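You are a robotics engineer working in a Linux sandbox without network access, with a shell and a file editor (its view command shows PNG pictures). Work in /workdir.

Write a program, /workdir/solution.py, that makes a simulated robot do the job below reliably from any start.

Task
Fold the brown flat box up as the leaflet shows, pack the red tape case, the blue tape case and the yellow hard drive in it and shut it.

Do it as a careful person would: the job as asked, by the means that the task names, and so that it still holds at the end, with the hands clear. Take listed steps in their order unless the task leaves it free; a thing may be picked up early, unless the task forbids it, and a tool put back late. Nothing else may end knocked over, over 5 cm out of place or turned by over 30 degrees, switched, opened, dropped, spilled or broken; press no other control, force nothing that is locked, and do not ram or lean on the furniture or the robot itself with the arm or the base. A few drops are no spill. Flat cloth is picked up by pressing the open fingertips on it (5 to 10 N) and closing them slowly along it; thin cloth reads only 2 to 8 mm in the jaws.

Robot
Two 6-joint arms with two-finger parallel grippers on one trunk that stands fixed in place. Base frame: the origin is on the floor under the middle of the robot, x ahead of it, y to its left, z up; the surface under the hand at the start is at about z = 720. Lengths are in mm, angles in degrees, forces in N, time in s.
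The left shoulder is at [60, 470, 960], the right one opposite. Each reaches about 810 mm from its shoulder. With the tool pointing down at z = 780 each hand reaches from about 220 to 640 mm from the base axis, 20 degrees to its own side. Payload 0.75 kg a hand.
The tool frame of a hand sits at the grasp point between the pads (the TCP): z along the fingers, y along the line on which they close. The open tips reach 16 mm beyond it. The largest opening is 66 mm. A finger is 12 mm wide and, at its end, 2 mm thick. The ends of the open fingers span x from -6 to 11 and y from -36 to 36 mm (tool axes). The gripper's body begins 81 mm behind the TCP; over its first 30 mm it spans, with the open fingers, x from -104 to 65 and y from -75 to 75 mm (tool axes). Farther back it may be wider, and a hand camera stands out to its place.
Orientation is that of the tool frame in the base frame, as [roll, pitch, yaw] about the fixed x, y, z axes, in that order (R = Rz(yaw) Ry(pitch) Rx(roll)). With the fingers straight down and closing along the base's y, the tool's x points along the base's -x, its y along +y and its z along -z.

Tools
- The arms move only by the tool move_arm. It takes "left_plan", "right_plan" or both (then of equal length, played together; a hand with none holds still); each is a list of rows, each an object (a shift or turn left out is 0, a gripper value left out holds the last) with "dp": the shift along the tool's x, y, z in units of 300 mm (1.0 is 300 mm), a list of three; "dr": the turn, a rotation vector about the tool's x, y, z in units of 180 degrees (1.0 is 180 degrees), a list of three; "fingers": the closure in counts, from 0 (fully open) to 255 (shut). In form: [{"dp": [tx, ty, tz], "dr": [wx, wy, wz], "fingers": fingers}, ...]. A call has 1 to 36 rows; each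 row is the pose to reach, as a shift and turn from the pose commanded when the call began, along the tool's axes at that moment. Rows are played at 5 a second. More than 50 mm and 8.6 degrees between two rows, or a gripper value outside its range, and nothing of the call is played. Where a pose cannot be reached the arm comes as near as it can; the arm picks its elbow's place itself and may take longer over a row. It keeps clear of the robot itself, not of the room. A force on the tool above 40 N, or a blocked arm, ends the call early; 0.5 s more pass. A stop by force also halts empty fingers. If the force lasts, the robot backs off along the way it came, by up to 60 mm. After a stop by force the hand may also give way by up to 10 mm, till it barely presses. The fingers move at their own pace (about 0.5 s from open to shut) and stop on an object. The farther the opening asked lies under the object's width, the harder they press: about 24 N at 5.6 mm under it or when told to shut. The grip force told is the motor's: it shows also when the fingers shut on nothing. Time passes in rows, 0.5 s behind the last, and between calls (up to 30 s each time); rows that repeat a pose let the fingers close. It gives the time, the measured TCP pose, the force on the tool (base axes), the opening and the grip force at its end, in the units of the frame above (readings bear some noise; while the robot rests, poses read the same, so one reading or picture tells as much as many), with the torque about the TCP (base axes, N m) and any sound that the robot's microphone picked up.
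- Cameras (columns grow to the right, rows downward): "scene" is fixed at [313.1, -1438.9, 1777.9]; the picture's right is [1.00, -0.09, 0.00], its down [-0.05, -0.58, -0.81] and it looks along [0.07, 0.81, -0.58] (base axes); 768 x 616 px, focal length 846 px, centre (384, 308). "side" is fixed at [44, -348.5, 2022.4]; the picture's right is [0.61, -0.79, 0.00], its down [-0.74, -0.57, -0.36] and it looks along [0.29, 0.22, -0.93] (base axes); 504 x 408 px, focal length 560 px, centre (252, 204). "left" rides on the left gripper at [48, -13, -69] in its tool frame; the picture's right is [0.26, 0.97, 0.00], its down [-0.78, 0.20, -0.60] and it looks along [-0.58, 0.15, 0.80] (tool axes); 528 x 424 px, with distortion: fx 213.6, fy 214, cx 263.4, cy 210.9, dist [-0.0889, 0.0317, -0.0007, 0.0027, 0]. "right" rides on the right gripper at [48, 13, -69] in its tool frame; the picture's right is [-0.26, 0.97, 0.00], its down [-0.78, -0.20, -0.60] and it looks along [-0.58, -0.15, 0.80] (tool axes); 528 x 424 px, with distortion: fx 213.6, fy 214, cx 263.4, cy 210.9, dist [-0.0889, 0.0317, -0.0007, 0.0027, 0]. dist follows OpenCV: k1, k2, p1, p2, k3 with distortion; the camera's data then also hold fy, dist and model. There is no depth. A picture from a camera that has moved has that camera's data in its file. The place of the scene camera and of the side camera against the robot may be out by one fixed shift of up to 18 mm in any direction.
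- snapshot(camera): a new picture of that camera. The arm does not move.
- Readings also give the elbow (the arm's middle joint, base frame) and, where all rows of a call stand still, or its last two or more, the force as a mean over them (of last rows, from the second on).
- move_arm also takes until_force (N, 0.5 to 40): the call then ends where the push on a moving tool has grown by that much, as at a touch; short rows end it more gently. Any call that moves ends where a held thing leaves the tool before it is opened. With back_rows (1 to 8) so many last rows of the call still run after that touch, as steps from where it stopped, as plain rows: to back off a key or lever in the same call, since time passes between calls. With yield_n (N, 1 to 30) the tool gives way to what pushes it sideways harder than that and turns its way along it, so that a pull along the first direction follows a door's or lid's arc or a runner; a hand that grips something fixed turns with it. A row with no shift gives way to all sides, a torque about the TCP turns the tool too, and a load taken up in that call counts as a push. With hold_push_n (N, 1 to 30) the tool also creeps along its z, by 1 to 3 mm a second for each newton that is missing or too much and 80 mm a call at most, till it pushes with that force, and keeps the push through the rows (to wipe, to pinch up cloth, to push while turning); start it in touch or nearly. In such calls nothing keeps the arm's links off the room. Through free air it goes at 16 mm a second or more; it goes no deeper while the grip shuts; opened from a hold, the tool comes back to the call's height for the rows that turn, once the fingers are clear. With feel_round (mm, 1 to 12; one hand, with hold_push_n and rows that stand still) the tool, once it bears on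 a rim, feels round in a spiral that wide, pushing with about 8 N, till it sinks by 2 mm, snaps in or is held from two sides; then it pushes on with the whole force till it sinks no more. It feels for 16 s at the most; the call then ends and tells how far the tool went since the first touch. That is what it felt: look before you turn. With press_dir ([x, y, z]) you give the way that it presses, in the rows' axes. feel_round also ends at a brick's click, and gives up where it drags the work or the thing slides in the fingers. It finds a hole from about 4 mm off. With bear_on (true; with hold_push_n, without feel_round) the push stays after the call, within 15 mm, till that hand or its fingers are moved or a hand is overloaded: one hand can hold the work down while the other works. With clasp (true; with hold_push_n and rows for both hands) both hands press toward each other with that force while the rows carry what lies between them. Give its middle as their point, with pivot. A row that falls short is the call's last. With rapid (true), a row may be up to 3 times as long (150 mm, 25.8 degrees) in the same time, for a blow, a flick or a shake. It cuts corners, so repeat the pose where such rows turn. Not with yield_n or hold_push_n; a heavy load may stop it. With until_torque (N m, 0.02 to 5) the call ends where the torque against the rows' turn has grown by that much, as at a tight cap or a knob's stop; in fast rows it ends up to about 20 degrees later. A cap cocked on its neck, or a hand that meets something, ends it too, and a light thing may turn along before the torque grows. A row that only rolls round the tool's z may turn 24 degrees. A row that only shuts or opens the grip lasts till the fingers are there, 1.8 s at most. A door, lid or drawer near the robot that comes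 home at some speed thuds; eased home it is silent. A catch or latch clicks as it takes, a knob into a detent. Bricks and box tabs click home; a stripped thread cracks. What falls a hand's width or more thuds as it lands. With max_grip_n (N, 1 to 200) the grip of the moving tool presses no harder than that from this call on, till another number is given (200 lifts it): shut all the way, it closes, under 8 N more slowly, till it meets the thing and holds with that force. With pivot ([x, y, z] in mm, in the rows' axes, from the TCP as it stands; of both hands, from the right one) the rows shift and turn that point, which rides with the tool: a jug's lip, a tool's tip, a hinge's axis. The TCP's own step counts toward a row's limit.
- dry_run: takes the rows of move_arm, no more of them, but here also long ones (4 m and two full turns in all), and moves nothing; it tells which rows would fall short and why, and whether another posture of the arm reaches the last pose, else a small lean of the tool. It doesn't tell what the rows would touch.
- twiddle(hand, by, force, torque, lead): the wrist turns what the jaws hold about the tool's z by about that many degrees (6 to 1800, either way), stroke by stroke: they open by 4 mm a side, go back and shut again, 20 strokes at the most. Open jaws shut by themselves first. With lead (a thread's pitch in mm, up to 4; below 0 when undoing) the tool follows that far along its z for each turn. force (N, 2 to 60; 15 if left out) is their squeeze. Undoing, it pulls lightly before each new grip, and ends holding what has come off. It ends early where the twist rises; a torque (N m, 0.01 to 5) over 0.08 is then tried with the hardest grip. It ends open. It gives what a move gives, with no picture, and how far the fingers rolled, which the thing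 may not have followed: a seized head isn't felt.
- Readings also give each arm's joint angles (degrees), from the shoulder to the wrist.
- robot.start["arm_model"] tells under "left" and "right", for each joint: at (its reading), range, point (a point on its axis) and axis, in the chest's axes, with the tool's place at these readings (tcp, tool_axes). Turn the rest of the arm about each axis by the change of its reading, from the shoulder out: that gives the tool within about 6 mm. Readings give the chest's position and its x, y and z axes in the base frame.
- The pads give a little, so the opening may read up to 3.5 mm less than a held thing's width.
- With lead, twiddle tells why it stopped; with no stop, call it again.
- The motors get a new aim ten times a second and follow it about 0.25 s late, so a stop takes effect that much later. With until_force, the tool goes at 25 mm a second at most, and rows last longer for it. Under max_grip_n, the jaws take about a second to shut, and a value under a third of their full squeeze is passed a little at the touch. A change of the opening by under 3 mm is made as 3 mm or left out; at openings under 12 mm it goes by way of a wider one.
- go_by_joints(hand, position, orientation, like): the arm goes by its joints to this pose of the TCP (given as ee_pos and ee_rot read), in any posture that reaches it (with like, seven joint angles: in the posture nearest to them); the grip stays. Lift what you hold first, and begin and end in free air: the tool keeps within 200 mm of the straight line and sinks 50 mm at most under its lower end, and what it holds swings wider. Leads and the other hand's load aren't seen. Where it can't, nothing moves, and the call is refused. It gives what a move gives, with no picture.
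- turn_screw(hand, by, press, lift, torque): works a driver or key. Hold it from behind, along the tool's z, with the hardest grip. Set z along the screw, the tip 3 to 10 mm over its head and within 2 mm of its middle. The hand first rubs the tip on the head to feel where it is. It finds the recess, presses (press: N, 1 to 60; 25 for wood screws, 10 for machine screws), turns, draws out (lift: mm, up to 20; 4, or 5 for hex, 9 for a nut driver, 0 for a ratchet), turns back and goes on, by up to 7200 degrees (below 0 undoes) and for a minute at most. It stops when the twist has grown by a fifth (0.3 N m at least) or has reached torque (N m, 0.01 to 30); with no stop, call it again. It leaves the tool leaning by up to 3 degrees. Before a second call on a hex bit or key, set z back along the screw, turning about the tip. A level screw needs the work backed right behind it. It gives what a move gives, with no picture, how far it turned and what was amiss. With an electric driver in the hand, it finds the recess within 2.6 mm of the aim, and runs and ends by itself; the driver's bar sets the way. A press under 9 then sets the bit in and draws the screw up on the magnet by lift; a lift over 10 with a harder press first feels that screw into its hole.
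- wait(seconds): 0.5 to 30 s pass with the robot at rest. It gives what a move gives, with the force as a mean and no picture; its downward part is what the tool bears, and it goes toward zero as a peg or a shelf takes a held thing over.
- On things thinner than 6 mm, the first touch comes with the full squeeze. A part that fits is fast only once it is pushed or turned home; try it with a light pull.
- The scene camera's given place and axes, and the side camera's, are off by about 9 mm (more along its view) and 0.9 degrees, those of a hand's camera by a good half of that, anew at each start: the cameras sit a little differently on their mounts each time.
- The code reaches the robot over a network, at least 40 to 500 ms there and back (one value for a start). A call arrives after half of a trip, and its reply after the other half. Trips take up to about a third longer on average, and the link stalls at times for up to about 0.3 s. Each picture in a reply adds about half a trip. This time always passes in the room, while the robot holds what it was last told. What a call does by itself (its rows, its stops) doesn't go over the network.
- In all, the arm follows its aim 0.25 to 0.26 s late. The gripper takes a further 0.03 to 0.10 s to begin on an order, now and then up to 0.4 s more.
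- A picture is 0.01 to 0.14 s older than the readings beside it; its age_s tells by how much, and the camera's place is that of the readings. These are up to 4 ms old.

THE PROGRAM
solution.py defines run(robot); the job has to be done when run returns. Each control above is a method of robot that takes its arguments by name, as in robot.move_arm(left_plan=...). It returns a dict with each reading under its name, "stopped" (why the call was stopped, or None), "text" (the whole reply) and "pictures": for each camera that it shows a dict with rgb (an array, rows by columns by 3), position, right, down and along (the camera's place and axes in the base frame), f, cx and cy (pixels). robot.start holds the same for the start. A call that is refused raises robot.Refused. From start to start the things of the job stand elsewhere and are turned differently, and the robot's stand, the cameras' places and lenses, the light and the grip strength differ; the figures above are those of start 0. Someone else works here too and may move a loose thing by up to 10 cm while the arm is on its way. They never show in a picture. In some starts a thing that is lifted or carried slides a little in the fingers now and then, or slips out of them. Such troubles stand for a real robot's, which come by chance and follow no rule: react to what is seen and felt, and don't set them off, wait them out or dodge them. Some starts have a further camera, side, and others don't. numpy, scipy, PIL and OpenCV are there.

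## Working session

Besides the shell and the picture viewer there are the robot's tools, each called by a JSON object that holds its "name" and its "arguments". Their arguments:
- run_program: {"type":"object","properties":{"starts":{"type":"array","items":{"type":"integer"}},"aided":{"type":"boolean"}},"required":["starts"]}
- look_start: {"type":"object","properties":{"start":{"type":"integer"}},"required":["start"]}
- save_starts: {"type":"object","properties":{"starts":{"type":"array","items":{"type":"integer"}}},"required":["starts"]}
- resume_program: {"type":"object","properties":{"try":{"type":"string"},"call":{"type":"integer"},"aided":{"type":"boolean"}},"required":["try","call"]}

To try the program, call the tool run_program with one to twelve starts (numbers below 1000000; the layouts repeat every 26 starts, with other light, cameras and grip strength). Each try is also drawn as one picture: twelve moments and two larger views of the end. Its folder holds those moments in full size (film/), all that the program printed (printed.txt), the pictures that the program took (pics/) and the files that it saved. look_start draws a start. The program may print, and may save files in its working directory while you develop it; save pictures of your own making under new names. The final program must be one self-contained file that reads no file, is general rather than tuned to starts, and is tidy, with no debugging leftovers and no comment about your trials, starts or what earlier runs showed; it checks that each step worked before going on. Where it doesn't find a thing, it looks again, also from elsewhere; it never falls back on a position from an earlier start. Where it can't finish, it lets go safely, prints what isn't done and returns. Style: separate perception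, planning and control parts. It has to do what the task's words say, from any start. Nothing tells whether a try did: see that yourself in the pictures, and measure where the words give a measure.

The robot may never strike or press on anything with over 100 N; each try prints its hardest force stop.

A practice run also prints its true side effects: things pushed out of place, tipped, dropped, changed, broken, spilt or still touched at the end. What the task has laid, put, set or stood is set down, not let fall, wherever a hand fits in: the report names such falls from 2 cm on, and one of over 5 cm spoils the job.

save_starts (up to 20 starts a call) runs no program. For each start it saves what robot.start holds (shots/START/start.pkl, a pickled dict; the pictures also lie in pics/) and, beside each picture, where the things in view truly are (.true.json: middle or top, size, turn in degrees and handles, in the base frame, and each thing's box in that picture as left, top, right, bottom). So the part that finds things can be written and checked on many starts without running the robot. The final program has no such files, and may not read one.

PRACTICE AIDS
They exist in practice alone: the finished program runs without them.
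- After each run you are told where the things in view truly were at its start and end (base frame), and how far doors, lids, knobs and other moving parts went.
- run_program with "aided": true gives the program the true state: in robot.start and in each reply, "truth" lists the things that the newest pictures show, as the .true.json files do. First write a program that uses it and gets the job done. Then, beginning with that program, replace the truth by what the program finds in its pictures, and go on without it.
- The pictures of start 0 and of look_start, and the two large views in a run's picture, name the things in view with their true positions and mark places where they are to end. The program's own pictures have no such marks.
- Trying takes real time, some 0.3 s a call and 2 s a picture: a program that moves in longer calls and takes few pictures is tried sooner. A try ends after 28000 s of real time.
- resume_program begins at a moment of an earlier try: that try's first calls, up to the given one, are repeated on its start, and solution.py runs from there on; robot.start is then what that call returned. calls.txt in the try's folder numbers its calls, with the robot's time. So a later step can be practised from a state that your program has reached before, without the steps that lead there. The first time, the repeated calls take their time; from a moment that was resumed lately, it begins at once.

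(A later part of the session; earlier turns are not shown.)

```bash
cd /workdir; cat src/50_motions.py
```

```text
# ======================================================================================================
# Planning: the motions of the hands, in the frame of the thing they work on
# ======================================================================================================

NO_PUSH = np.zeros(3)
HOVER = 55.0


class Key(NamedTuple):
    """A moment of a motion: the tool's pose, its opening, and the force that the tip at tool y = 'at' exerts."""
    pose: np.ndarray
    gap: float
    push: np.ndarray = NO_PUSH
    at: float = 0.0

    def moved(self, T):
        return self._replace(pose=T @ self.pose, push=T[:3, :3] @ self.push)

    def above(self, height):
        return self._replace(pose=raised(self.pose, height), push=NO_PUSH)

    def pressing(self, force):
        return self._replace(push=-UP * force)

    def toward(self, other, t):
        return Key(blend(self.pose, other.pose, t), *(a + (b - a) * t for a, b in zip(self[1:], other[1:])))


def backed_off(key, distance):
    return Key(key.pose @ pose([0, 0, -distance]), key.gap)


class Plan(NamedTuple):
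    """One way to do a step: the hand, the keys it passes (the first is where it hovers), what made them, and
    the panels that it must not touch."""
    side: str
    keys: list
    cost: float = 0.0
    style: object = None
    avoid: tuple = ()


class Jaws(NamedTuple):
    """Open jaws across a crease. Points are (out, up) from the crease; a positive tilt leans the hand inward."""
    crease: np.ndarray
    flip: int
    lean: float

    def inner_at(self, point, tilt, gap, push=(0, 0)):
        across = np.array([cos(tilt), 0, sin(tilt)])
        middle = np.array([point[0], 0, point[1] + 6 * abs(sin(self.lean))]) + across * gap / 2
        R = axes([sin(tilt), 0, -cos(tilt)], across * self.flip) @ ry(self.lean * self.flip)
        return Key(tips_at(middle, R), gap, np.array([push[0], 0.0, push[1]]), -self.flip * gap / 2).moved(self.crease)

    def outer_at(self, point, tilt, gap, push=(0, 0)):
        return self.inner_at(np.subtract(point, gap * heading(tilt)), tilt, gap, push)._replace(at=self.flip * gap / 2)

    def between(self, inner, outer, press=0.0):
        span = np.subtract(outer, inner)
        return self.inner_at(inner, atan2(span[1], span[0]), np.linalg.norm(span), (0, -press))


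def jaw_styles(crease, alongs, leans=(0, 15, -15)):
    """The ways to set jaws across a crease, each with its cost; the first place along it is the best."""
    for along, flip, lean in itertools.product(alongs, (1, -1), leans):
        yield Jaws(crease_frame(crease, along), flip, lean), abs(along - alongs[0]) / 15 + abs(lean) / 3


def on_flap(radius, angle):
    """A point of a flap's outer face."""
    return np.array([0, CARD / 2]) + radius * heading(angle) + CARD / 2 * heading(angle - 90)


# ---- one flap, one hand: the inner fingertip holds the box down and the outer one turns the flap

PRESS = 19.0
FLAT = 10.0         # up to this angle a flap's edge has to be pinched at the very tip
MOST_TILT = 49.0
FLAP_PLACES = {"side": (0, 30, -30), "wing": (205,), "tuck": (0, 40, -40), "top": (0, 20, -20)}


def flap_start(jaws, length, rest):
    """Jaws round a flap: one tip inside the crease, the other at the table beyond the flap's edge."""
    outer = on_flap(length, rest)[0] + 5
    return jaws.between((max(outer - (62 if rest <= FLAT else 64), -length), CARD), (outer, 0 if rest <= FLAT else 2))


def flap_roll(jaws, length, rest, gap, end):
    """The hand rolls about the inner tip and closes, so that the flap's edge keeps its place on the outer finger.

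    'gap' is the opening at which that finger meets the edge. Gives the keys of the roll by the flap's angle.
    """
    inner = np.array([on_flap(length, rest)[0] - gap, CARD])
    first, end = length * sin(rest) - 2 * (rest > FLAT), min(end, 56 if rest <= FLAT else 180)
    keys, tilt = {}, 0.0
    for angle in np.linspace(rest, end, int((end - rest) / 5) + 2):
        span = on_flap(length, angle) - inner
        depth = np.interp(angle, [rest, rest + 50], [first, min(first, -0.75 * inner[0], 0.35 * length)])
        sticking = atan2(span[1], span[0]) - np.degrees(np.arcsin(min(depth / np.linalg.norm(span), 1)))
        if sticking > MOST_TILT and angle < 98:
            break
        tilt = min(max(sticking, tilt), MOST_TILT) if keys else sticking
        gap, normal = span @ heading(tilt) - 0.078 * (span @ heading(tilt + 90)), heading(angle - 90)
        if angle - tilt > 80:
            gap = max(gap, (on_flap(0, angle) - inner) @ normal / (heading(tilt) @ normal))
        keys[angle] = jaws.inner_at(inner, tilt, gap, (0, -PRESS))
    return keys


def flap_release(jaws, tool, gap):
    """From a tool pose and opening, the jaws open and right themselves while the inner tip holds the box.

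    A fingertip that is lifted off at a steep slant takes the card along.
    """
    inner, outer = apply(inv(jaws.crease) @ tool, TIP + np.outer([-1, 1], [0, jaws.flip * max(gap, 1) / 2, 0]))
    tilt, steps = atan2(*(outer - inner)[[2, 0]]), np.linspace(0, 1, int(OPEN - gap) // 7 + 3)
    return [jaws.inner_at((inner[0], CARD), np.interp(t, [0.4, 1], [tilt, min(tilt, 28)]), gap + (OPEN - gap) * t, (0, -13))
            for t in steps]


def flap_plans(name, rest, end):
    length = flap_length(name)
    for jaws, cost in jaw_styles(name, FLAP_PLACES[name.split()[-1]]):
        start = flap_start(jaws, length, rest)
        roll = list(flap_roll(jaws, length, rest, start.gap - 5, end).values())
        free = flap_release(jaws, roll[-1].pose, roll[-1].gap)[-1]
        keys = [start.above(HOVER), start, *roll[::-5][::-1], free.above(HOVER)]
        yield from (Plan(side, keys, cost, jaws) for side in SIDES)


# ---- shut fingers as a stick: to hold the box down, to drag it, to shut the lid

def stick_styles(tilts, spins=(0, 90, 180, 270), bearings=range(0, 360, 45)):
    """Orientations of a shut hand that leans by a tilt toward a bearing, each with its cost."""
    for tilt in tilts:
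        for bearing, spin in itertools.product(bearings if tilt else (0, 45), spins):
            yield rz(bearing) @ ry(tilt) @ DOWN @ rz(spin), tilt / 10


def stick_on(point, R):
    """A shut hand whose tip just touches this point of a level face."""
    return Key(tips_at(np.asarray(point, float) + UP * 6 * abs(R[2, 0]), R), 0.0)


HOLD = 13.0


def hold_plans(places, sides=SIDES):
    """A stick on the box's floor; the first place is the best."""
    for rank, place in enumerate(places):
        for R, cost in stick_styles((0, 22, 38)):
            key = stick_on([*place, CARD], R)
            yield from (Plan(side, [key.above(HOVER + 15), key], cost + rank, None, WALLS) for side in sides)


# ---- an ear: jaws astride it turn with it. They push it low down, or the side wall would tip and jam it

EAR_GAP, EAR_END = 26.0, 128.0


def ear_way(name, style, angles):
    across, along = -1 if "left" in name else 1, -1 if "front" in name else 1
    (lean, flip), keys = style, []
    outward = lambda angle: np.array([across * cos(angle), along * sin(angle), 0])
    for angle in angles:
        R = lean @ axes(-UP, flip * outward(min(angle, 15 + 0.66 * angle)))
        gap = np.interp(angle, [60, 100], [EAR_GAP, max(14, 44 * np.hypot(*lean[:2, 2]))])
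        outer = np.array([101.5 * across, 73.2 * along, 9 + 6 * abs(R[2, 0])]) + 43 * outward(angle + 90) + 1.5 * outward(angle)
        keys.append(Key(tips_at(outer - flip * R[:, 1] * gap / 2, R), gap))
    return keys


def ear_plans(name, rest):
    across, along = -1 if "left" in name else 1, -1 if "front" in name else 1
    for tilt, slant, flip in itertools.product((0, 15, 26, 35), (0, -15, -30, 12), (1, -1)):
        lean = from_rotvec(tilt * np.cross(UP, [across * sin(slant), along * cos(slant), 0]))
        keys = ear_way(name, (lean, flip), np.linspace(rest - 8, EAR_END, 5))
        for side in SIDES if tilt or not slant else ():
            yield Plan(side, [keys[0].above(HOVER + 10), *keys, keys[2].above(HOVER + 10)], tilt / 10 + abs(slant) / 20, (lean, flip))


# ---- a back ear has to stand square, or the back wall catches under it. A stick bends it on, once the sides are fast

SQUARE_END = 157.0


def ear_squaring(name, R, angles):
    across = -1 if "left" in name else 1
    outward = lambda angle: np.array([across * cos(angle), sin(angle), 0])
    skin = (np.vstack([FINGER_SKIN, FINGER_SKIN * [1, -1, 1]]) - TIP) @ R.T
    skin = skin[skin[:, 2] < 19]
    return [Key(tips_at([101.5 * across, 73.2, 24] + 38 * outward(angle + 90)
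                        + (CARD / 2 - (skin @ outward(angle)).min()) * outward(angle), R), 0.0) for angle in angles]


def ear_squaring_plans(name, rest):
    for R, cost in stick_styles((0, 20, 35)):
        keys = ear_squaring(name, R, np.linspace(rest - 16, SQUARE_END, 4))
        keys = [keys[0].above(HOVER), *keys, keys[1].above(HOVER)]
        yield from (Plan(side, keys, cost, R, (PANELS[name].parent,)) for side in SIDES)


# ---- the front: wall, wall top and inner wall roll over the ears

FRONT_LEANS = (0, 12, -12, 24, -24, 34, -34)


def on_inner_wall(bend, radius):
    """A point of the inner wall's outer face while the front wall stands; 'bend' is that of both upper creases."""
    return (np.array([0, CARD / 2 + 42.9]) + 6.9 * heading(90 + min(bend, 90))
            + radius * heading(90 + bend) + CARD / 2 * heading(bend))


def front_lift(jaws, top):
    """Jaws that hold the raised inner wall draw the front wall up from the table."""
    keys = []
    for angle in np.linspace(0, 60, 7):
        slope = max(top, 42) + angle * 0.8
        middle = np.array([0, CARD / 2]) + 42.9 * heading(angle) + 25 * heading(slope)
        keys.append(jaws.inner_at(middle - 15 * heading(slope - 90), slope - 90, 30.0, min(angle, 8) * heading(angle + 90)))
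    return keys


def front_lift_plans(top):
    for jaws, cost in jaw_styles("front", (0, 20, -20), FRONT_LEANS):
        keys = front_lift(jaws, top)
        yield Plan("left", [backed_off(keys[0], 60), keys[0], keys[3], keys[-1], backed_off(keys[3], 50)], cost, jaws)


BACKING = 24.0      # the height at which a fingertip backs the standing front wall


def front_raise(jaws, rest):
    """Jaws that lean outward take the bent front between them, and the lower tip raises the wall."""
    tilt = np.interp(rest, [20, 50], [-32, -40])
    under = on_flap(41, rest) + 9 * heading(tilt)
    under[1] = max(under[1], 3.0)
    keys = [jaws.outer_at(under + back * heading(90 + tilt), tilt, OPEN) for back in (75, 20, 0)]
    for t in np.linspace(0, 1, 7):
        angle, radius = rest + (90 - rest) * t, np.interp(t, [0.3, 1], [33, BACKING])
        push = min(0.3 + 3 * t, 1) * 240 / radius * heading(angle + 90) - 4 * t * heading(angle)
        keys.append(jaws.outer_at(on_flap(radius, angle), tilt + (-52 - tilt) * t, OPEN, push))
    return keys


ROLL_PUSHES = {60: (-10, -3), 80: (-8, -7), 100: (-6, -10), 120: (-5, -12), 140: (-4, -12)}


def front_roll(jaws):
    """The inner tip rolls the inner wall over, while the outer one backs the front wall."""
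    keys = []
    for bend, (out, up) in ROLL_PUSHES.items():
        key = jaws.between(on_inner_wall(bend, 27), (CARD / 2, np.interp(bend, [80, 140], [BACKING, BACKING - 3])))
        keys.append(key._replace(push=jaws.crease[:3, :3] @ [out, 0, up], at=0.0))
    return keys


class Squeeze(NamedTuple):
    """The jaws take the rolled front at its foot, and draw the tabs over the floor into their slots."""
    down: list
    shut: list
    rock: list
    seat: list

    @classmethod
    def of(cls, jaws):
        def key(middle, gap, push, tilt=0):
            return jaws.inner_at(np.subtract(middle, gap / 2 * heading(tilt)), tilt, gap, push)._replace(at=0.0)
        return cls([key((-14, 13), 33, (0, -6)), key((-16, 4), 37, (0, -4))],
                   [key((-8, 4), 20, (6, 0)), key((-5, 5), 0, (14, 0))],
                   [key((-4, 6), 0, (14, 0), -9), key((-4, 6), 0, (14, 0), 2)],
                   [key((-4, 3), 0, (4, -11), 3)])


def front_plans(rest):
    for jaws, cost in jaw_styles("front", (0,), FRONT_LEANS):
        squeeze = Squeeze.of(jaws)
        keys = front_raise(jaws, rest)[::3] + front_roll(jaws)[::2] + squeeze.down[1:] + squeeze.seat
        yield Plan("left", keys + [keys[-1].above(HOVER)], cost, jaws)


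# ---- the back wall and the lid

def lid_lift(style, angles):
    """Fingertips that pinch a wing carry the lid round the back wall's crease; the wing turns between them."""
    (across, flip, least), frame, keys = style[:3], crease_frame("back"), []
    for angle in angles:
        pinch, slope = np.array([0, CARD / 2]) + 125 * heading(angle) + 17 * heading(angle + 90), max(least, angle + 50)
        push = (3 * heading(angle) + 2.5 * heading(angle + 90)) * min(angle / 10, 1)
        R = axes([-cos(slope), 0, -sin(slope)], [0, flip, 0])
        keys.append(Key(tips_at([pinch[0], -96 * across, pinch[1]], R), 28.0, np.array([push[0], 0, push[1]])).moved(frame))
    return keys


def lid_lift_plans(rest):
    for style in itertools.product((1, -1), (1, -1), (90, 72, 108), (90, 80, 70)):
        keys = lid_lift(style, np.linspace(rest, style[3], 4))
        keys = [backed_off(keys[0], HOVER), *keys, backed_off(keys[2], 45)]
        yield from (Plan(side, keys, abs(style[2] - 90) / 15 + (90 - style[3]) / 3, style) for side in SIDES)


def on_lid(turn, radius):
    """A point of the lid's outer face; 'turn' is the bend of the back wall's crease and the lid's together."""
    return (np.array([0, CARD / 2]) + 43.1 * heading(min(turn, 90)) + radius * heading(turn)
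            + CARD / 2 * heading(turn - 90))


AJAR = 160.0        # here the wings are in, and the tuck flap can still pass over the front wall
LID_MOMENT = 320.0  # N mm


def lid_sweep(jaws, turns):
    """One fingertip takes the lid over, and slides toward its crease; the other comes to stand behind the back wall."""
    keys, tilt = [], -36
    for turn in turns:
        radius = np.interp(turn, [95, 130], [105, 45])
        gap = np.interp(turn, [105, 135], [0, (CARD / 2 + 1 - on_lid(AJAR, 45)[0]) / cos(tilt)])
        keys.append(jaws.inner_at(on_lid(turn, radius), tilt, gap, LID_MOMENT / radius * heading(turn + 90)))
    return keys


def lid_sweep_plans(rest):
    for jaws, cost in jaw_styles("back", (0,)):
        keys = lid_sweep(jaws, np.linspace(rest - 22, AJAR, 6))
        yield Plan("right", [backed_off(keys[0], 110), *keys, backed_off(keys[-1], 50)], cost, jaws)


def turn_under(jaws, tool, gap):
    """How far the lid is turned while it bears on the inner fingertip of these jaws."""
    out, _, up = apply(inv(jaws.crease) @ tool, TIP - [0, jaws.flip * gap / 2, 0])
    return atan2(up - WALL - CARD / 2, out) % 360


TUCK_TILT, TUCK_RADIUS, TUCK_IN, TUCKED = -40.0, 22.0, 103.0, 169.0


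def lid_corner(turn):
    """The tuck flap's crease, seen from the front wall's."""
    return np.array([-153.0, WALL]) + 143 * heading(180 - turn)


def on_tuck(jaws, turn, bend, spare=0.0, push=(0, 0)):
    """Jaws round the lid's corner: the outer tip is on the tuck flap, the inner one on the lid or 'spare' from it."""
    along, normal = 180 - turn - bend, heading(270 - turn)
    point = TUCK_RADIUS * heading(along) + CARD / 2 * heading(along + 90)
    gap = (TUCK_RADIUS + CARD / 2) / -(heading(TUCK_TILT) @ normal) + spare
    return jaws.outer_at(lid_corner(turn) + point, TUCK_TILT, gap, push)._replace(at=0.0)


def on_shut_lid(jaws):
    return jaws.inner_at((-26, WALL + CARD / 2), -30, 0)


def stop_plans(tuck):
    """A shut hand that bears on the front wall's top, so that the box can neither tip nor slide. It can also tuck
    the flap in and press the lid home."""
    for jaws, cost in jaw_styles("front", (0,), FRONT_LEANS[:5]):
        key = jaws.inner_at((-2, WALL + CARD / 2), TUCK_TILT, 0)
        keys = [backed_off(key, 70), on_tuck(jaws, AJAR, tuck - 30, 16), on_tuck(jaws, TUCKED, TUCK_IN), on_shut_lid(jaws)]
        yield Plan("left", [key.above(HOVER), *keys, key], cost, jaws)


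def lid_press_plans():
    for R, cost in stick_styles((0, 20, 35)):
        key = stick_on([0, -48, WALL + CARD / 2], R)
        yield from (Plan(side, [key.above(HOVER + 25), key], cost) for side in SIDES)


# ---- packing: the tape cases go in with room for the fingers, and are pushed apart for the drive

SLOTS = (50.0, -50.0)       # where the tape cases are set down, along the box's x
PACKED_Y = 3.0
SPREAD = 58.0


def item_grips():
    """The ways to take an item across its width, in its own frame, each with its cost."""
    for lean, spin in itertools.product((0, 14, -14, 26, -26, 36, -36), (0, 180)):
        yield tips_at([0, 0, 8], ry(lean) @ DOWN @ rz(spin)), abs(lean) / 8


def carrying_way(start, goal, turn):
    """The poses of an item from where it lies to where it is to lie. It goes no higher than it must."""
    a, b = np.array([*start[:3, 3], place_of(start)[2]]), np.array([*goal[:3, 3], place_of(start)[2] + turn])
    near = max(1 - 150 / np.linalg.norm(b[:2] - a[:2]), 0)
    stops = [(0, 0, a[2]), (0, 0, a[2] + 26), (near / 2, 0.4, TABLE + 46), (near, 0.8, TABLE + 60), (1, 1, TABLE + 60),
             (1, 1, b[2])]
    return [lying([*(a + (b - a) * t)[:2], a[3] + turn * u], z) for t, u, z in stops]


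def carry_plans(scene, name, goal):
    """Plans in the box's frame that take an item to a goal, which it may reach either way round."""
    start = inv(scene.box) @ scene.items[name]
    least = wrap(place_of(goal)[2] - place_of(start)[2], 180)
    for (grip, cost), turn in itertools.product(item_grips(), (least, least - 180 * np.sign(least))):
        way = [inv(scene.box) @ T @ grip for T in carrying_way(scene.items[name], scene.box @ goal, turn)]
        keys = [Key(raised(way[0], HOVER), OPEN), *(Key(T, 60.0) for T in way), Key(raised(way[-1], HOVER + 10), 60.0)]
        yield from (Plan(side, keys, cost + abs(turn) / 60, (grip, turn), ("lid", "tuck")) for side in SIDES)


def spread_plans():
    for grip, cost in item_grips():
        key = Key(lying([0, PACKED_Y, 90], CARD) @ grip, SPREAD)
        yield from (Plan(side, [key.above(HOVER + 10), key], cost, None, ("lid", "tuck")) for side in SIDES)


# ---- a standing wall as a handle

def wall_grip(jaws, angle):
    return jaws.outer_at(on_flap(24, angle) + 11 * heading(angle - 90), angle - 90, 25)


def wall_grip_plans(scene):
    for name in ("right side", "left side"):
        if scene.angles[name] > 65:
            for jaws, cost in jaw_styles(name, (0, 35, -35), (0, 20, -20)):
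                key = wall_grip(jaws, scene.angles[name])
                yield from (Plan(side, [key.above(HOVER), key], cost) for side in SIDES)
```

```bash
cd /workdir; cat src/55_choice.py src/60_control.py
```

```text
# ======================================================================================================
# Planning: choosing among motions, finding a place for the box, routes through the air
# ======================================================================================================

COMFORT = 15.0      # more room than this is no better
PARK = {side: pose([300, -400 * MIRROR[side], 1000], DOWN) for side in SIDES}


class Choice(NamedTuple):
    plan: Plan
    room: float         # the least margin to any limit; below zero the plan cannot be used
    joints: list
    shape: ArmShape

    @property
    def score(self):
        return score(self.room, self.plan.cost)


def joint_way(side, poses):
    """The joint angles along some tool poses, without a jump of the wrist; None if one is out of reach."""
    way = []
    for T in poses:
        q = joints_for(side, T, way[-1] if way else None)
        if q is None:
            return None
        if not way and abs(q[3]) > 100:
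            q = wrap(q * [1, 1, 1, 1, -1, 1] + [0, 0, 0, 180, 0, 180])
        way.append(q)
    return np.array(way)


def joint_room(way):
    """The margin to the joints' ends, to a stretched elbow and to a straight wrist."""
    ends = min((way - JOINT_RANGE[:, 0]).min(), (JOINT_RANGE[:, 1] - way).min())
    wrist = (way[:, 4] * np.sign(way[0, 4])).min()
    return min(2 * (ends - 4.5), way[:, 2].min() - 30, wrist - 11)


def air_room(shape, scene, item=None):
    """The margin of an arm to the robot's stand and to the things beside the box, but for an item that it takes."""
    room = shape.distance_to_block(STAND) - 15
    for name, block in scene.obstacles().items():
        if name != item:
            part = shape._replace(fingers=shape.palm) if item and name == "board" else shape
            room = min(room, part.distance_to_block(block) - 6)
    return room


def score(room, cost):
    return min(room, COMFORT) - cost - 100 * (room < 0)


def rate(plan, scene, item=None):
    way = joint_way(plan.side, [scene.box @ key.pose for key in plan.keys])
    room = -50.0 if way is None else joint_room(way)
    if room < 0:
        return Choice(plan, room, None, None)
    shape = ArmShape.joined([ArmShape.at(plan.side, q, key.gap) for q, key in zip(way, plan.keys)])
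    room = min(room, air_room(shape, scene, item), 4 * (shape.palm[:, 2].min() - TABLE - 3.5))
    if plan.avoid and room >= 0:
        blocks = scene.panel_blocks(plan.avoid)
        room = min(room, 3 * (min(block.distance(shape.hand).min() for block in blocks) - 6))
    return Choice(plan, room, way, shape)


def ranked(plans, scene, item=None, keep=1):
    """The best few of some plans."""
    best = []
    for plan in sorted(plans, key=lambda plan: plan.cost):
        if len(best) == keep and best[-1].score >= COMFORT - plan.cost:
            break
        best = sorted(best + [rate(plan, scene, item)], key=lambda choice: -choice.score)[:keep]
    return best


class Step(NamedTuple):
    """The plans for the working hand and, if one is needed, for the hand that holds the box meanwhile.

    For taking an item, 'work' is a function that makes the plans from the scene.
    """
    work: object
    hold: list = ()
    item: str = None

    def plans(self, scene):
        return self.work(scene) if callable(self.work) else self.work

    def choose(self, scene):
        """The best work and hold, and the room they leave; the hold is None in a step for one hand."""
        works = ranked(self.plans(scene), scene, self.item, keep=8 if self.hold else 1)
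        if not self.hold or works[0].room < 0:
            return works[0], None, works[0].room
        plans, holds, best, best_score = sorted(self.hold, key=lambda plan: plan.cost), {}, (works[0], None, -50.0), -np.inf
        for work in works:
            for index, plan in enumerate(plans):
                if work.room < 0 or work.score - plan.cost <= best_score:
                    break
                if plan.side != work.plan.side:
                    hold = holds[index] = holds.get(index) or rate(plan, scene)
                    room = min(work.room, hold.room)
                    if room >= 0 and score(room, work.plan.cost + plan.cost) > best_score:
                        room = min(room, work.shape.distance_to_arm(hold.shape) - 18)
                    if score(room, work.plan.cost + plan.cost) > best_score:
                        best, best_score = (work, hold, room), score(room, work.plan.cost + plan.cost)
        return best


def box_room(scene, places):
    """The margins of the box, were it at these places, to the table's edge and to the things round it."""
    poses = panel_poses(scene.angles)
    rim = np.vstack([apply(poses[name], np.column_stack([points, np.zeros(len(points))]))
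                     for name, panel in PANELS.items()
                     for points in [np.linspace(panel.outline, np.roll(panel.outline, -1, 0), 5)[1:].reshape(-1, 2)]])
    points = np.array([apply(lying(place), np.vstack([[0, 200, 0], rim])) for place in places])
    supported = np.minimum(points[:, 0, 0] - TABLE_EDGE, places[:, 0] - TABLE_EDGE - 85)
    return np.min([supported] + [block.distance(points).min(1) for block in (STAND, *scene.obstacles().values())], 0)


def ways_for_box(scene, turning):
    """The ways along which the box can be slid, each a list of places, with its cost; the cheapest comes first."""
    here, pitch = place_of(scene.box), np.array([15.0, 15.0, 8.0])
    cells = grid(range(-16, 15), range(-12, 24), range(-9, 10) if turning else [0])
    places = here + cells * pitch
    wanted = (places[:, 0] < 530) & (places[:, 0] > 270) & (np.abs(wrap(places[:, 2] - 180)) < 48)
    room = box_room(scene, np.vstack([here, places[wanted]]))
    free = set(map(tuple, cells[wanted][room[1:] > min(room[0] - 2, 11)]))
    steps = [(step, np.linalg.norm(step * pitch * [1, 1, 2]) / 30) for step in grid(*[(-1, 0, 1)] * 3)]
    queue = [(0.0, [(0.0, 0.0, 0.0)])]
    free.discard(queue[0][1][0])
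    while queue:
        cost, way = heapq.heappop(queue)
        if cost:
            yield [here + np.multiply(cell, pitch) for cell in way[1:]], cost
        for step, length in steps:
            if (cell := tuple(way[-1] + step)) in free:
                free.remove(cell)
                heapq.heappush(queue, (cost + length, way + [cell]))


def route(side, start, goal, gap, scene, other, item=None):
    """Joint angles to pass on the way from start to goal, keeping clear of all things; the last is the goal."""
    panels = scene.panel_blocks(PANELS)

    def room_at(q):
        shape = ArmShape.at(side, q, gap)
        return min(air_room(shape, scene, item), shape.distance_to_arm(other) - 15, shape.hand[:, 2].min() - TABLE - 12,
                   min(block.distance(shape.hand).min() for block in panels) - 8)

    def room_along(way):
        legs = [np.linspace(a, b, int(np.abs((b - a) / [3, 3, 3, 8, 8, 12]).max()) + 3)[1:-1]
                for a, b in zip([start] + way, way)]
        return min(room_at(q) for q in [*np.vstack(legs), *way[:-1]])

    def lifted(q, height):
        over = joints_for(side, raised(tool_pose(side, q), height), q)
        return q - [0, height / 8, 0, 0, 0, 0] if over is None or joint_room(over[None]) < -5 else over

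    ways = [[goal]]
    for height in (60, 140):
        ways += [[lifted(start, height), goal], [lifted(goal, height), goal],
                 [lifted(start, height), lifted(goal, height), goal]]
    ways.append([lifted(start, 100), joints_for(side, PARK[side]), lifted(goal, 100), goal])
    enough, rated = min(room_at(start), room_at(goal), 10.0) - 3, []
    for way in ways:
        rated.append((room_along(way), way))
        if rated[-1][0] >= enough:
            return way
    room, way = max(rated, key=lambda pair: pair[0])
    if room < min(enough, -5):
        raise Mishap(f"no free way for the {side} hand")
    return way


def better_place(scene, steps, handles, turning):
    """The way to a place with more room for these steps, and the choice of a hand that can slide the box there."""
    def room_at(place, needed):
        there, least = replace(scene, box=lying(place)), COMFORT - 3
        for step in steps:
            least = min(least, step.choose(there)[2])
            if least <= needed:
                break
        return least

    def handle_for(way):
        moves = [inv(scene.box) @ lying(place) for place in way[::-3][::-1]]
        def carried(plan):
            return plan._replace(keys=plan.keys + [plan.keys[-1].moved(move) for move in moves] + [plan.keys[0].moved(moves[-1])],
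                                 avoid=())
        return ranked([carried(plan) for plan in handles], scene)[0]

    best, best_score = None, room_at(place_of(scene.box), -np.inf)
    best_score += 2 if best_score >= 0 else -40
    for way, cost in ways_for_box(scene, turning):
        if COMFORT - 3 - cost <= best_score:
            break
        room = room_at(way[-1], max(best_score + cost, 0))
        if room > 0 and room - cost > best_score and (handle := handle_for(way)).room >= 0:
            best, best_score = (way, handle), room - cost
    return best
# ======================================================================================================
# Control
# ======================================================================================================

STIFFNESS = np.array([5.5, 3.4, 3.9, 1.6, 2.0, 1.0])    # N m for a degree


def droop(side, q, load=np.zeros(6)):
    """How far each joint rests beyond its command, and how far friction holds it back, in degrees.

    Pressing down takes weight off the shoulder, and friction with it.
    """
    reach = np.linalg.norm((chain(side, q)[1] - SHOULDER[side])[:2])
    relief = np.clip(1 - load[1] / 7.5, 0.5, 1)
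    return (np.array([0, 0.175 + 0.0026 * reach, 0.41, 0, 0, 0]),
            np.array([0.18, (0.025 + 0.0026 * reach) * relief, 0.46, 0.26, 0.33, 0.25]))


def read_pose(reply, side):
    R = Rotation.from_euler("xyz", reply[side + "_ee_rot"], degrees=True).as_matrix()
    return pose(reply[side + "_ee_pos"], R)


def read_joints(reply, side):
    """The six joint angles, refined by the tool's pose, which is read more finely."""
    q = np.delete(np.array(reply[side + "_joint angles"], float), 2)
    fine = joints_for(side, read_pose(reply, side), q)
    return fine if fine is not None and np.abs(fine - q).max() < 0.6 else q


class Row(NamedTuple):
    """What one hand is told for a fifth of a second."""
    command: np.ndarray
    gap: float

    def seen_from(self, start):
        step = inv(start) @ self.command
        return {"dp": list(step[:3, 3] / 300), "dr": list(rotvec(step[:3, :3]) / 180),
                "fingers": int(round(np.clip(255 * (1 - self.gap / OPEN), 0, 255)))}


def playable(rows, last):
    """The rows of one call, with long ones divided, and how many of the given rows are done before each."""
    plan, done = [], [0]
    for index, row in enumerate(rows):
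        count = 1 + int(max(max(np.divide(apart(last[side], row[side].command), (48, 8.3))) for side in row))
        plan += [{side: Row(blend(last[side], command, i / count), gap) for side, (command, gap) in row.items()}
                 for i in range(1, count + 1)]
        done += [index] * (count - 1) + [index + 1]
        last = {side: row[side].command for side in row}
    return plan[:36], done


class Arm:
    """One arm's readings, and the commands that make its soft joints reach a key."""

    def __init__(self, side, start):
        self.side = side
        self.offset = np.zeros(6)       # true joint angles less read ones
        self.read(start)
        self.wanted_gap = OPEN
        self.give_up()

    def read(self, reply):
        self.q = read_joints(reply, self.side)
        self.force = np.array(reply[self.side + "_contact_force"])
        self.gap = reply[self.side + "_finger_gap"]

    def give_up(self):
        """Takes the arm as it stands for the aim, as the robot does after a stop."""
        self.aim, self.command = self.q.copy(), tool_pose(self.side, self.q)
        self.sense, self.load, self.push, self.at = np.zeros(6), np.zeros(6), NO_PUSH, 0.0

    @property
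    def joints(self):
        return self.q + self.offset

    @property
    def pose(self):
        return tool_pose(self.side, self.joints)

    @property
    def key(self):
        return Key(tool_pose(self.side, self.aim + self.offset), self.wanted_gap, self.push, self.at)

    @property
    def shape(self):
        return ArmShape.at(self.side, self.joints, self.gap)

    @property
    def miss(self):
        """How far the fingertips stand from where they should."""
        return apply(self.pose, TIP) - apply(self.key.pose, TIP)

    def row_for(self, key, fingers):
        q = joints_for(self.side, key.pose, self.aim + self.offset)
        if q is None or (q < JOINT_RANGE[:, 0] + 2).any() or (q > JOINT_RANGE[:, 1] - 2).any():
            raise Mishap(f"a pose is out of the {self.side} hand's reach")
        torque = jacobian(self.side, q, TIP + [0, key.at, 0]).T @ key.push * np.degrees(1e-3)
        self.push, self.at, self.wanted_gap = key.push, key.at, key.gap if fingers else self.wanted_gap
        return Row(tool_pose(self.side, self.command_for_joints(q, torque / STIFFNESS)), self.wanted_gap)

    def command_for_joints(self, q, load):
        q = q - self.offset
        self.sense = np.clip(self.sense + (q + load - self.aim - self.load) / 0.15, -1, 1)
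        self.aim, self.load = q, load
        sag, friction = droop(self.side, q, load)
        return q + load - sag + friction * self.sense

    def corrected_command(self):
        """The command that takes out what is left of each joint's error."""
        error = np.where(np.abs(self.aim - self.q) < 0.08, 0.0, self.aim - self.q)
        sag, friction = droop(self.side, self.aim, self.load)
        onward = joints_for(self.side, self.command, self.q) + error
        back = self.aim + self.load - sag + 0.8 * friction * np.sign(error)
        command = np.where(error * self.sense < 0, back, onward)
        self.sense = np.where(error != 0, np.sign(error), self.sense)
        return command


class Rig:
    """The robot's calls: keys in, rows out. A call that is stopped or refused raises Mishap."""

    def __init__(self, robot):
        self.robot = robot
        self.arms = {side: Arm(side, robot.start) for side in SIDES}
        self.heard = ""

    def call(self, name, **arguments):
        try:
            reply = getattr(self.robot, name)(**arguments)
        except self.robot.Refused as refusal:
            raise Mishap(f"{name} was refused: {refusal}") from None
        if "left_ee_pos" in reply:
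            for arm in self.arms.values():
                arm.read(reply)
        self.heard += " ".join(line for line in reply["text"].lower().splitlines() if line.startswith("heard"))
        return reply

    def picture(self, camera):
        return self.call("snapshot", camera=camera)["pictures"][camera]

    def jump(self, side, q):
        """Goes by the joints, through free air."""
        arm = self.arms[side]
        command = arm.command_for_joints(q, np.zeros(6))
        T, arm.push = tool_pose(side, command), NO_PUSH
        try:
            reply = self.call("go_by_joints", hand=side, position=list(T[:3, 3]), like=list(np.insert(command, 2, 0)),
                              orientation=list(Rotation.from_matrix(T[:3, :3]).as_euler("xyz", degrees=True)))
            if reply["stopped"]:
                raise Mishap(f"the {side} arm was stopped: {reply['stopped']}")
        except Mishap:
            arm.give_up()
            raise
        arm.command = T

    def follow(self, side, keys, **options):
        self.follow_both({side: keys}, **options)

    def follow_both(self, ways, step=12.0, turn=7.0, dwell=0, fingers=True, **options):
        """Moves the hands in time through their keys (in the base frame), by about 'step' mm and 'turn' degrees a row."""
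        rows, arms = [], {side: copy.copy(self.arms[side]) for side in ways}
        for keys in zip(*ways.values()):
            legs = [(arm, arm.key, key) for arm, key in zip(arms.values(), keys)]
            size = max(max(*np.divide(apart(last.pose, key.pose), (step, turn)), np.linalg.norm(key.push - last.push) / 7)
                       for _, last, key in legs)
            count = int(np.ceil(max(size, 1) - 0.05))
            for t in np.arange(1, count + 1) / count:
                rows.append({arm.side: arm.row_for(last.toward(key, t), fingers) for arm, last, key in legs})
        for side, arm in arms.items():
            vars(self.arms[side]).update(vars(arm))
        self.play(rows + rows[-1:] * dwell, **options)

    def grip(self, side, gap, force=200, rows=3):
        arm = self.arms[side]
        arm.wanted_gap = gap
        self.play([{side: Row(arm.command, gap)}] * rows, max_grip_n=force)

    def settle(self, side, within=1.5):
        arm = self.arms[side]
        for _ in range(3):
            if np.linalg.norm(arm.miss) > within:
                self.play([{side: Row(tool_pose(side, arm.corrected_command()), arm.wanted_gap)}])

    def play(self, rows, carrying=False, **options):
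        """Plays rows, each a Row for every hand that moves. Card that slides out of the jaws is no reason to stop."""
        arms, slips = [self.arms[side] for side in rows[0]], 0
        while rows:
            plan, done = playable(rows, {arm.side: arm.command for arm in arms})
            plans = {arm.side + "_plan": [row[arm.side].seen_from(arm.command) for row in plan] for arm in arms}
            try:
                reply = self.call("move_arm", **plans, **options)
                stop = reply["stopped"] or "out of reach" * ("out of reach" in reply["text"])
                if stop and (carrying or slips > 3 or "left the tool" not in stop):
                    raise Mishap(f"a move ended early: {stop}")
            except Mishap:
                for arm in arms:
                    arm.give_up()
                raise
            for arm in arms:
                arm.command = read_pose(reply, arm.side) if stop else plan[-1][arm.side].command
            stopped_in = re.search(r"row (\d+)", stop)
            rows = rows[done[int(stopped_in[1]) - 1 if stopped_in else len(plan)]:]
            slips += bool(stop)
```

```bash
cd /workdir; cat src/70_hands.py src/85_pack.py
```

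```text
class Hands:
    """The moves that all steps share: going to the work, landing, holding the box down and sliding it."""

    def __init__(self, rig, eyes, scene):
        self.rig, self.eyes, self.scene = rig, eyes, scene
        self.arms = rig.arms
        self.hold = None        # the plan of the hand that holds the box down

    def on_box(self, keys):
        return [key.moved(self.scene.box) for key in keys]

    def travel(self, side, q, item=None):
        arm = self.arms[side]
        if np.abs(q - arm.aim - arm.offset).max() > 1.5:
            for stop in route(side, arm.joints, q, arm.gap, self.scene, self.arms[OTHER[side]].shape, item):
                self.rig.jump(side, stop)

    def park(self, side):
        self.travel(side, joints_for(side, PARK[side]))

    def clear_of(self, choice):
        """Parks the other hand if it is idle and in the way of a plan."""
        other = OTHER[choice.plan.side]
        if not (self.hold and self.hold.side == other) and choice.shape.distance_to_arm(self.arms[other].shape) < 60:
            self.park(other)

    def go_to(self, choice, item=None):
        """Takes a hand to where its plan hovers."""
        self.clear_of(choice)
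        self.travel(choice.plan.side, choice.joints[0], item)

    def land(self, side, key, press=0.0, within=1.5):
        """Comes down on a key from where the hand hovers."""
        if abs(key.gap - self.arms[side].wanted_gap) > 6:
            self.rig.grip(side, key.gap, rows=2)
        self.rig.follow(side, [key.above(HOVER), key.above(8)], step=20, max_grip_n=200)
        self.rig.settle(side, within)
        self.rig.follow(side, [key.above(4), key] + [key.pressing(press)] * (press > 0), step=4)

    def rise(self, side, gap=None, height=HOVER):
        key = self.arms[side].key.above(0)
        free = key._replace(gap=key.gap if gap is None else gap)
        self.rig.follow(side, [key, key.above(3), free.above(6), free.above(12), free.above(height)], step=20, max_grip_n=200)

    def let_go(self):
        if self.hold:
            side, self.hold = self.hold.side, None
            self.rise(side, height=HOVER + 15)

    def recover(self):
        """After a mishap: opens the hands that are low, lifts them, and looks again."""
        self.hold = None
        for side, arm in self.arms.items():
            height = TABLE + 90 - apply(arm.pose, TIP)[2]
            if height > 0:
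                arm.give_up()
                self.rise(side, min(arm.gap + 14, OPEN) if arm.gap > 2 else 0.0, max(height, 15))
        self.eyes.look_at_box()

    def with_travel(self, plans):
        """The same plans, dearer by the way that each hand has to go."""
        def way(plan):
            distance, angle = apart(self.arms[plan.side].pose, self.scene.box @ plan.keys[0].pose)
            return min(distance / 150 + angle / 30, 3.0)
        return [plan._replace(cost=plan.cost + way(plan)) for plan in plans]

    def choose(self, step):
        """Chooses the plans of a step, keeping the present hold if it will do."""
        step = step._replace(work=self.with_travel(step.plans(self.scene)))
        if any(plan is self.hold for plan in step.hold):
            work, hold, room = step._replace(hold=[self.hold]).choose(self.scene)
            if room > 3:
                return work, hold, room
        return step.choose(self.scene)

    def prepare(self, step, *later):
        """Makes room for a step, and if it can for later ones too; sets the holding hand and brings the working
        one over its work. Gives that hand's plan."""
        moves = 0
        for _ in range(7):
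            work, hold, room = self.choose(step)
            if room < (3 if moves < 2 else 0) and (later and self.make_room([step, *later]) or self.make_room([step])):
                moves += 1
                continue
            if room < 0:
                raise Mishap("no hand can get at the work")
            planned = self.scene.pose_of(step.item)
            if not (hold and hold.plan is self.hold):
                self.let_go()
                if hold and not self.take_hold(hold, planned):
                    continue
            if self.arrive(work, planned, step.item):
                return work.plan
            self.let_go()
        raise Mishap("things do not stay where they are seen")

    def arrive(self, choice, planned, item=None):
        """Takes a hand over its work and looks. Tells whether the box, or the item, is still where it was."""
        self.go_to(choice, item)
        if item:
            self.eyes.look_for_items()
        else:
            self.eyes.look_at_box()
        distance, angle = apart(planned, self.scene.pose_of(item))
        return distance < 14 and angle < (8 if item else 4)

    def take_hold(self, choice, planned):
        if not self.arrive(choice, planned):
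            return False
        self.land(choice.plan.side, self.on_box(choice.plan.keys)[-1], press=HOLD, within=4)
        self.hold = choice.plan
        return True

    def make_room(self, steps):
        """Slides the box to the nearest place that leaves these steps enough room. Tells whether there is one."""
        grips = list(wall_grip_plans(self.scene))
        found = better_place(self.scene, steps, self.with_travel(grips or FLOOR_HANDLES), turning=bool(grips))
        if found:
            way, choice = found
            self.let_go()
            if self.arrive(choice, self.scene.box):
                self.slide_box(choice.plan.side, choice.plan.keys[1], way, press=0 if grips else HOLD)
        return bool(found)

    def slide_box(self, side, key, way, press):
        self.land(side, key.moved(self.scene.box), press=press, within=3)
        if not press:
            self.rig.grip(side, 0)
        self.rig.follow(side, [key.pressing(press).moved(lying(place)) for place in way], step=16, turn=4, fingers=False)
        self.scene.move_box(lying(way[-1]))
        self.rig.grip(side, key.gap, rows=2)
        self.rise(side)
        self.eyes.look_at_box()


FLOOR_HANDLES = [plan for plan in hold_plans([(0, 0), (60, 0)]) if plan.cost < 3.5]


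class Worker:
    """What the parts of the job share."""

    def __init__(self, hands):
        self.hands, self.rig, self.eyes, self.scene = hands, hands.rig, hands.eyes, hands.scene
        self.angles = hands.scene.angles

    def until(self, done, attempt, what, tries):
        """Repeats an attempt until the pictures show that it is done."""
        for _ in range(tries):
            if done():
                return
            try:
                attempt()
            except Mishap as mishap:
                print(f"{what}: {mishap}")
                self.hands.recover()
        if not done():
            raise Stuck(f"could not {what}")
class Packer(Worker):
    """Lays the three items side by side on the floor of the box."""

    def pack(self):
        *cases, drive = ITEM_SIZES
        self.eyes.look_for_items()
        for name, x in zip(cases, SLOTS):
            self.until(lambda: self.lies_in_box(name) and self.corners(name)[:, 0].dot([x] * 4) > 140 * abs(x),
                       lambda: self.bring(name, x), f"pack the {name}", 6)
        self.until(lambda: self.lies_in_box(drive), lambda: self.bring_between(drive, cases), f"pack the {drive}", 6)

    def corners(self, name):
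        """The corners of an item's underside, in the box's frame."""
        length, width, _ = ITEM_SIZES[name]
        return apply(inv(self.scene.box) @ self.scene.items[name], grid((-0.5, 0.5), (-0.5, 0.5), [0]) * [length, width, 0])

    def lies_in_box(self, name):
        corners = self.corners(name)
        lengthwise = np.ptp(corners[:, 0]) < ITEM_SIZES[name][1] + 22
        return lengthwise and (np.abs(corners - [0, PACKED_Y, CARD]) < [95, 66, 5]).all()

    def lane(self, cases):
        """The middle and the width of the free strip between the tape cases."""
        high, low = self.corners(cases[0])[:, 0].min(), self.corners(cases[1])[:, 0].max()
        return (high + low) / 2, high - low

    def bring_between(self, name, cases):
        if self.lane(cases)[1] < SPREAD + 2 and name not in self.scene.packed:
            self.spread()
        self.bring(name, self.lane(cases)[0])

    def spread(self):
        plan = self.hands.prepare(Step(list(spread_plans())))
        self.hands.land(plan.side, self.hands.on_box(plan.keys)[-1]._replace(gap=0.0))
        for gap in (30, 44, SPREAD):
            self.rig.grip(plan.side, gap, rows=2)
        self.hands.rise(plan.side, 44)
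        self.eyes.look_for_items()

    def bring(self, name, x):
        hands, rig, scene, width = self.hands, self.rig, self.scene, ITEM_SIZES[name][1]
        goal = lying([x, PACKED_Y, 90], CARD)
        plan = hands.prepare(Step(lambda there: list(carry_plans(there, name, goal)), item=name))
        side, (grip, turn), arm = plan.side, plan.style, rig.arms[plan.side]
        turn += wrap(place_of(scene.box @ goal)[2] - place_of(scene.items[name])[2] - turn, 180)
        way = [Key(T @ grip, 0.0) for T in carrying_way(scene.items[name], scene.box @ goal, turn)]
        hands.land(side, way[0]._replace(gap=OPEN))
        rig.grip(side, 0, rows=4)
        self.check_hold(arm, name)
        rig.follow(side, way[1:-1], step=14, fingers=False, carrying=True)
        self.check_hold(arm, name)
        self.eyes.look_at_box()
        end = scene.box @ goal @ pose(R=rz(180 * round((place_of(way[-1].pose @ inv(grip))[2] - place_of(scene.box @ goal)[2]) / 180)))
        key = Key(end @ grip, 0.0)
        rig.follow(side, [key.above(56), key.above(22)], fingers=False, carrying=True)
        rig.settle(side, 1.5)
        rig.follow(side, [key.above(6), key.pressing(2)], step=6, fingers=False, carrying=True)
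        scene.items[name] = end
        rig.grip(side, width + 7)
        hands.rise(side, height=HOVER + 10)
        self.eyes.look_for_items()

    @staticmethod
    def check_hold(arm, name):
        if abs(arm.gap - ITEM_SIZES[name][1] + 1.5) > 5:
            raise Mishap(f"the {name} is not in the hand")
```

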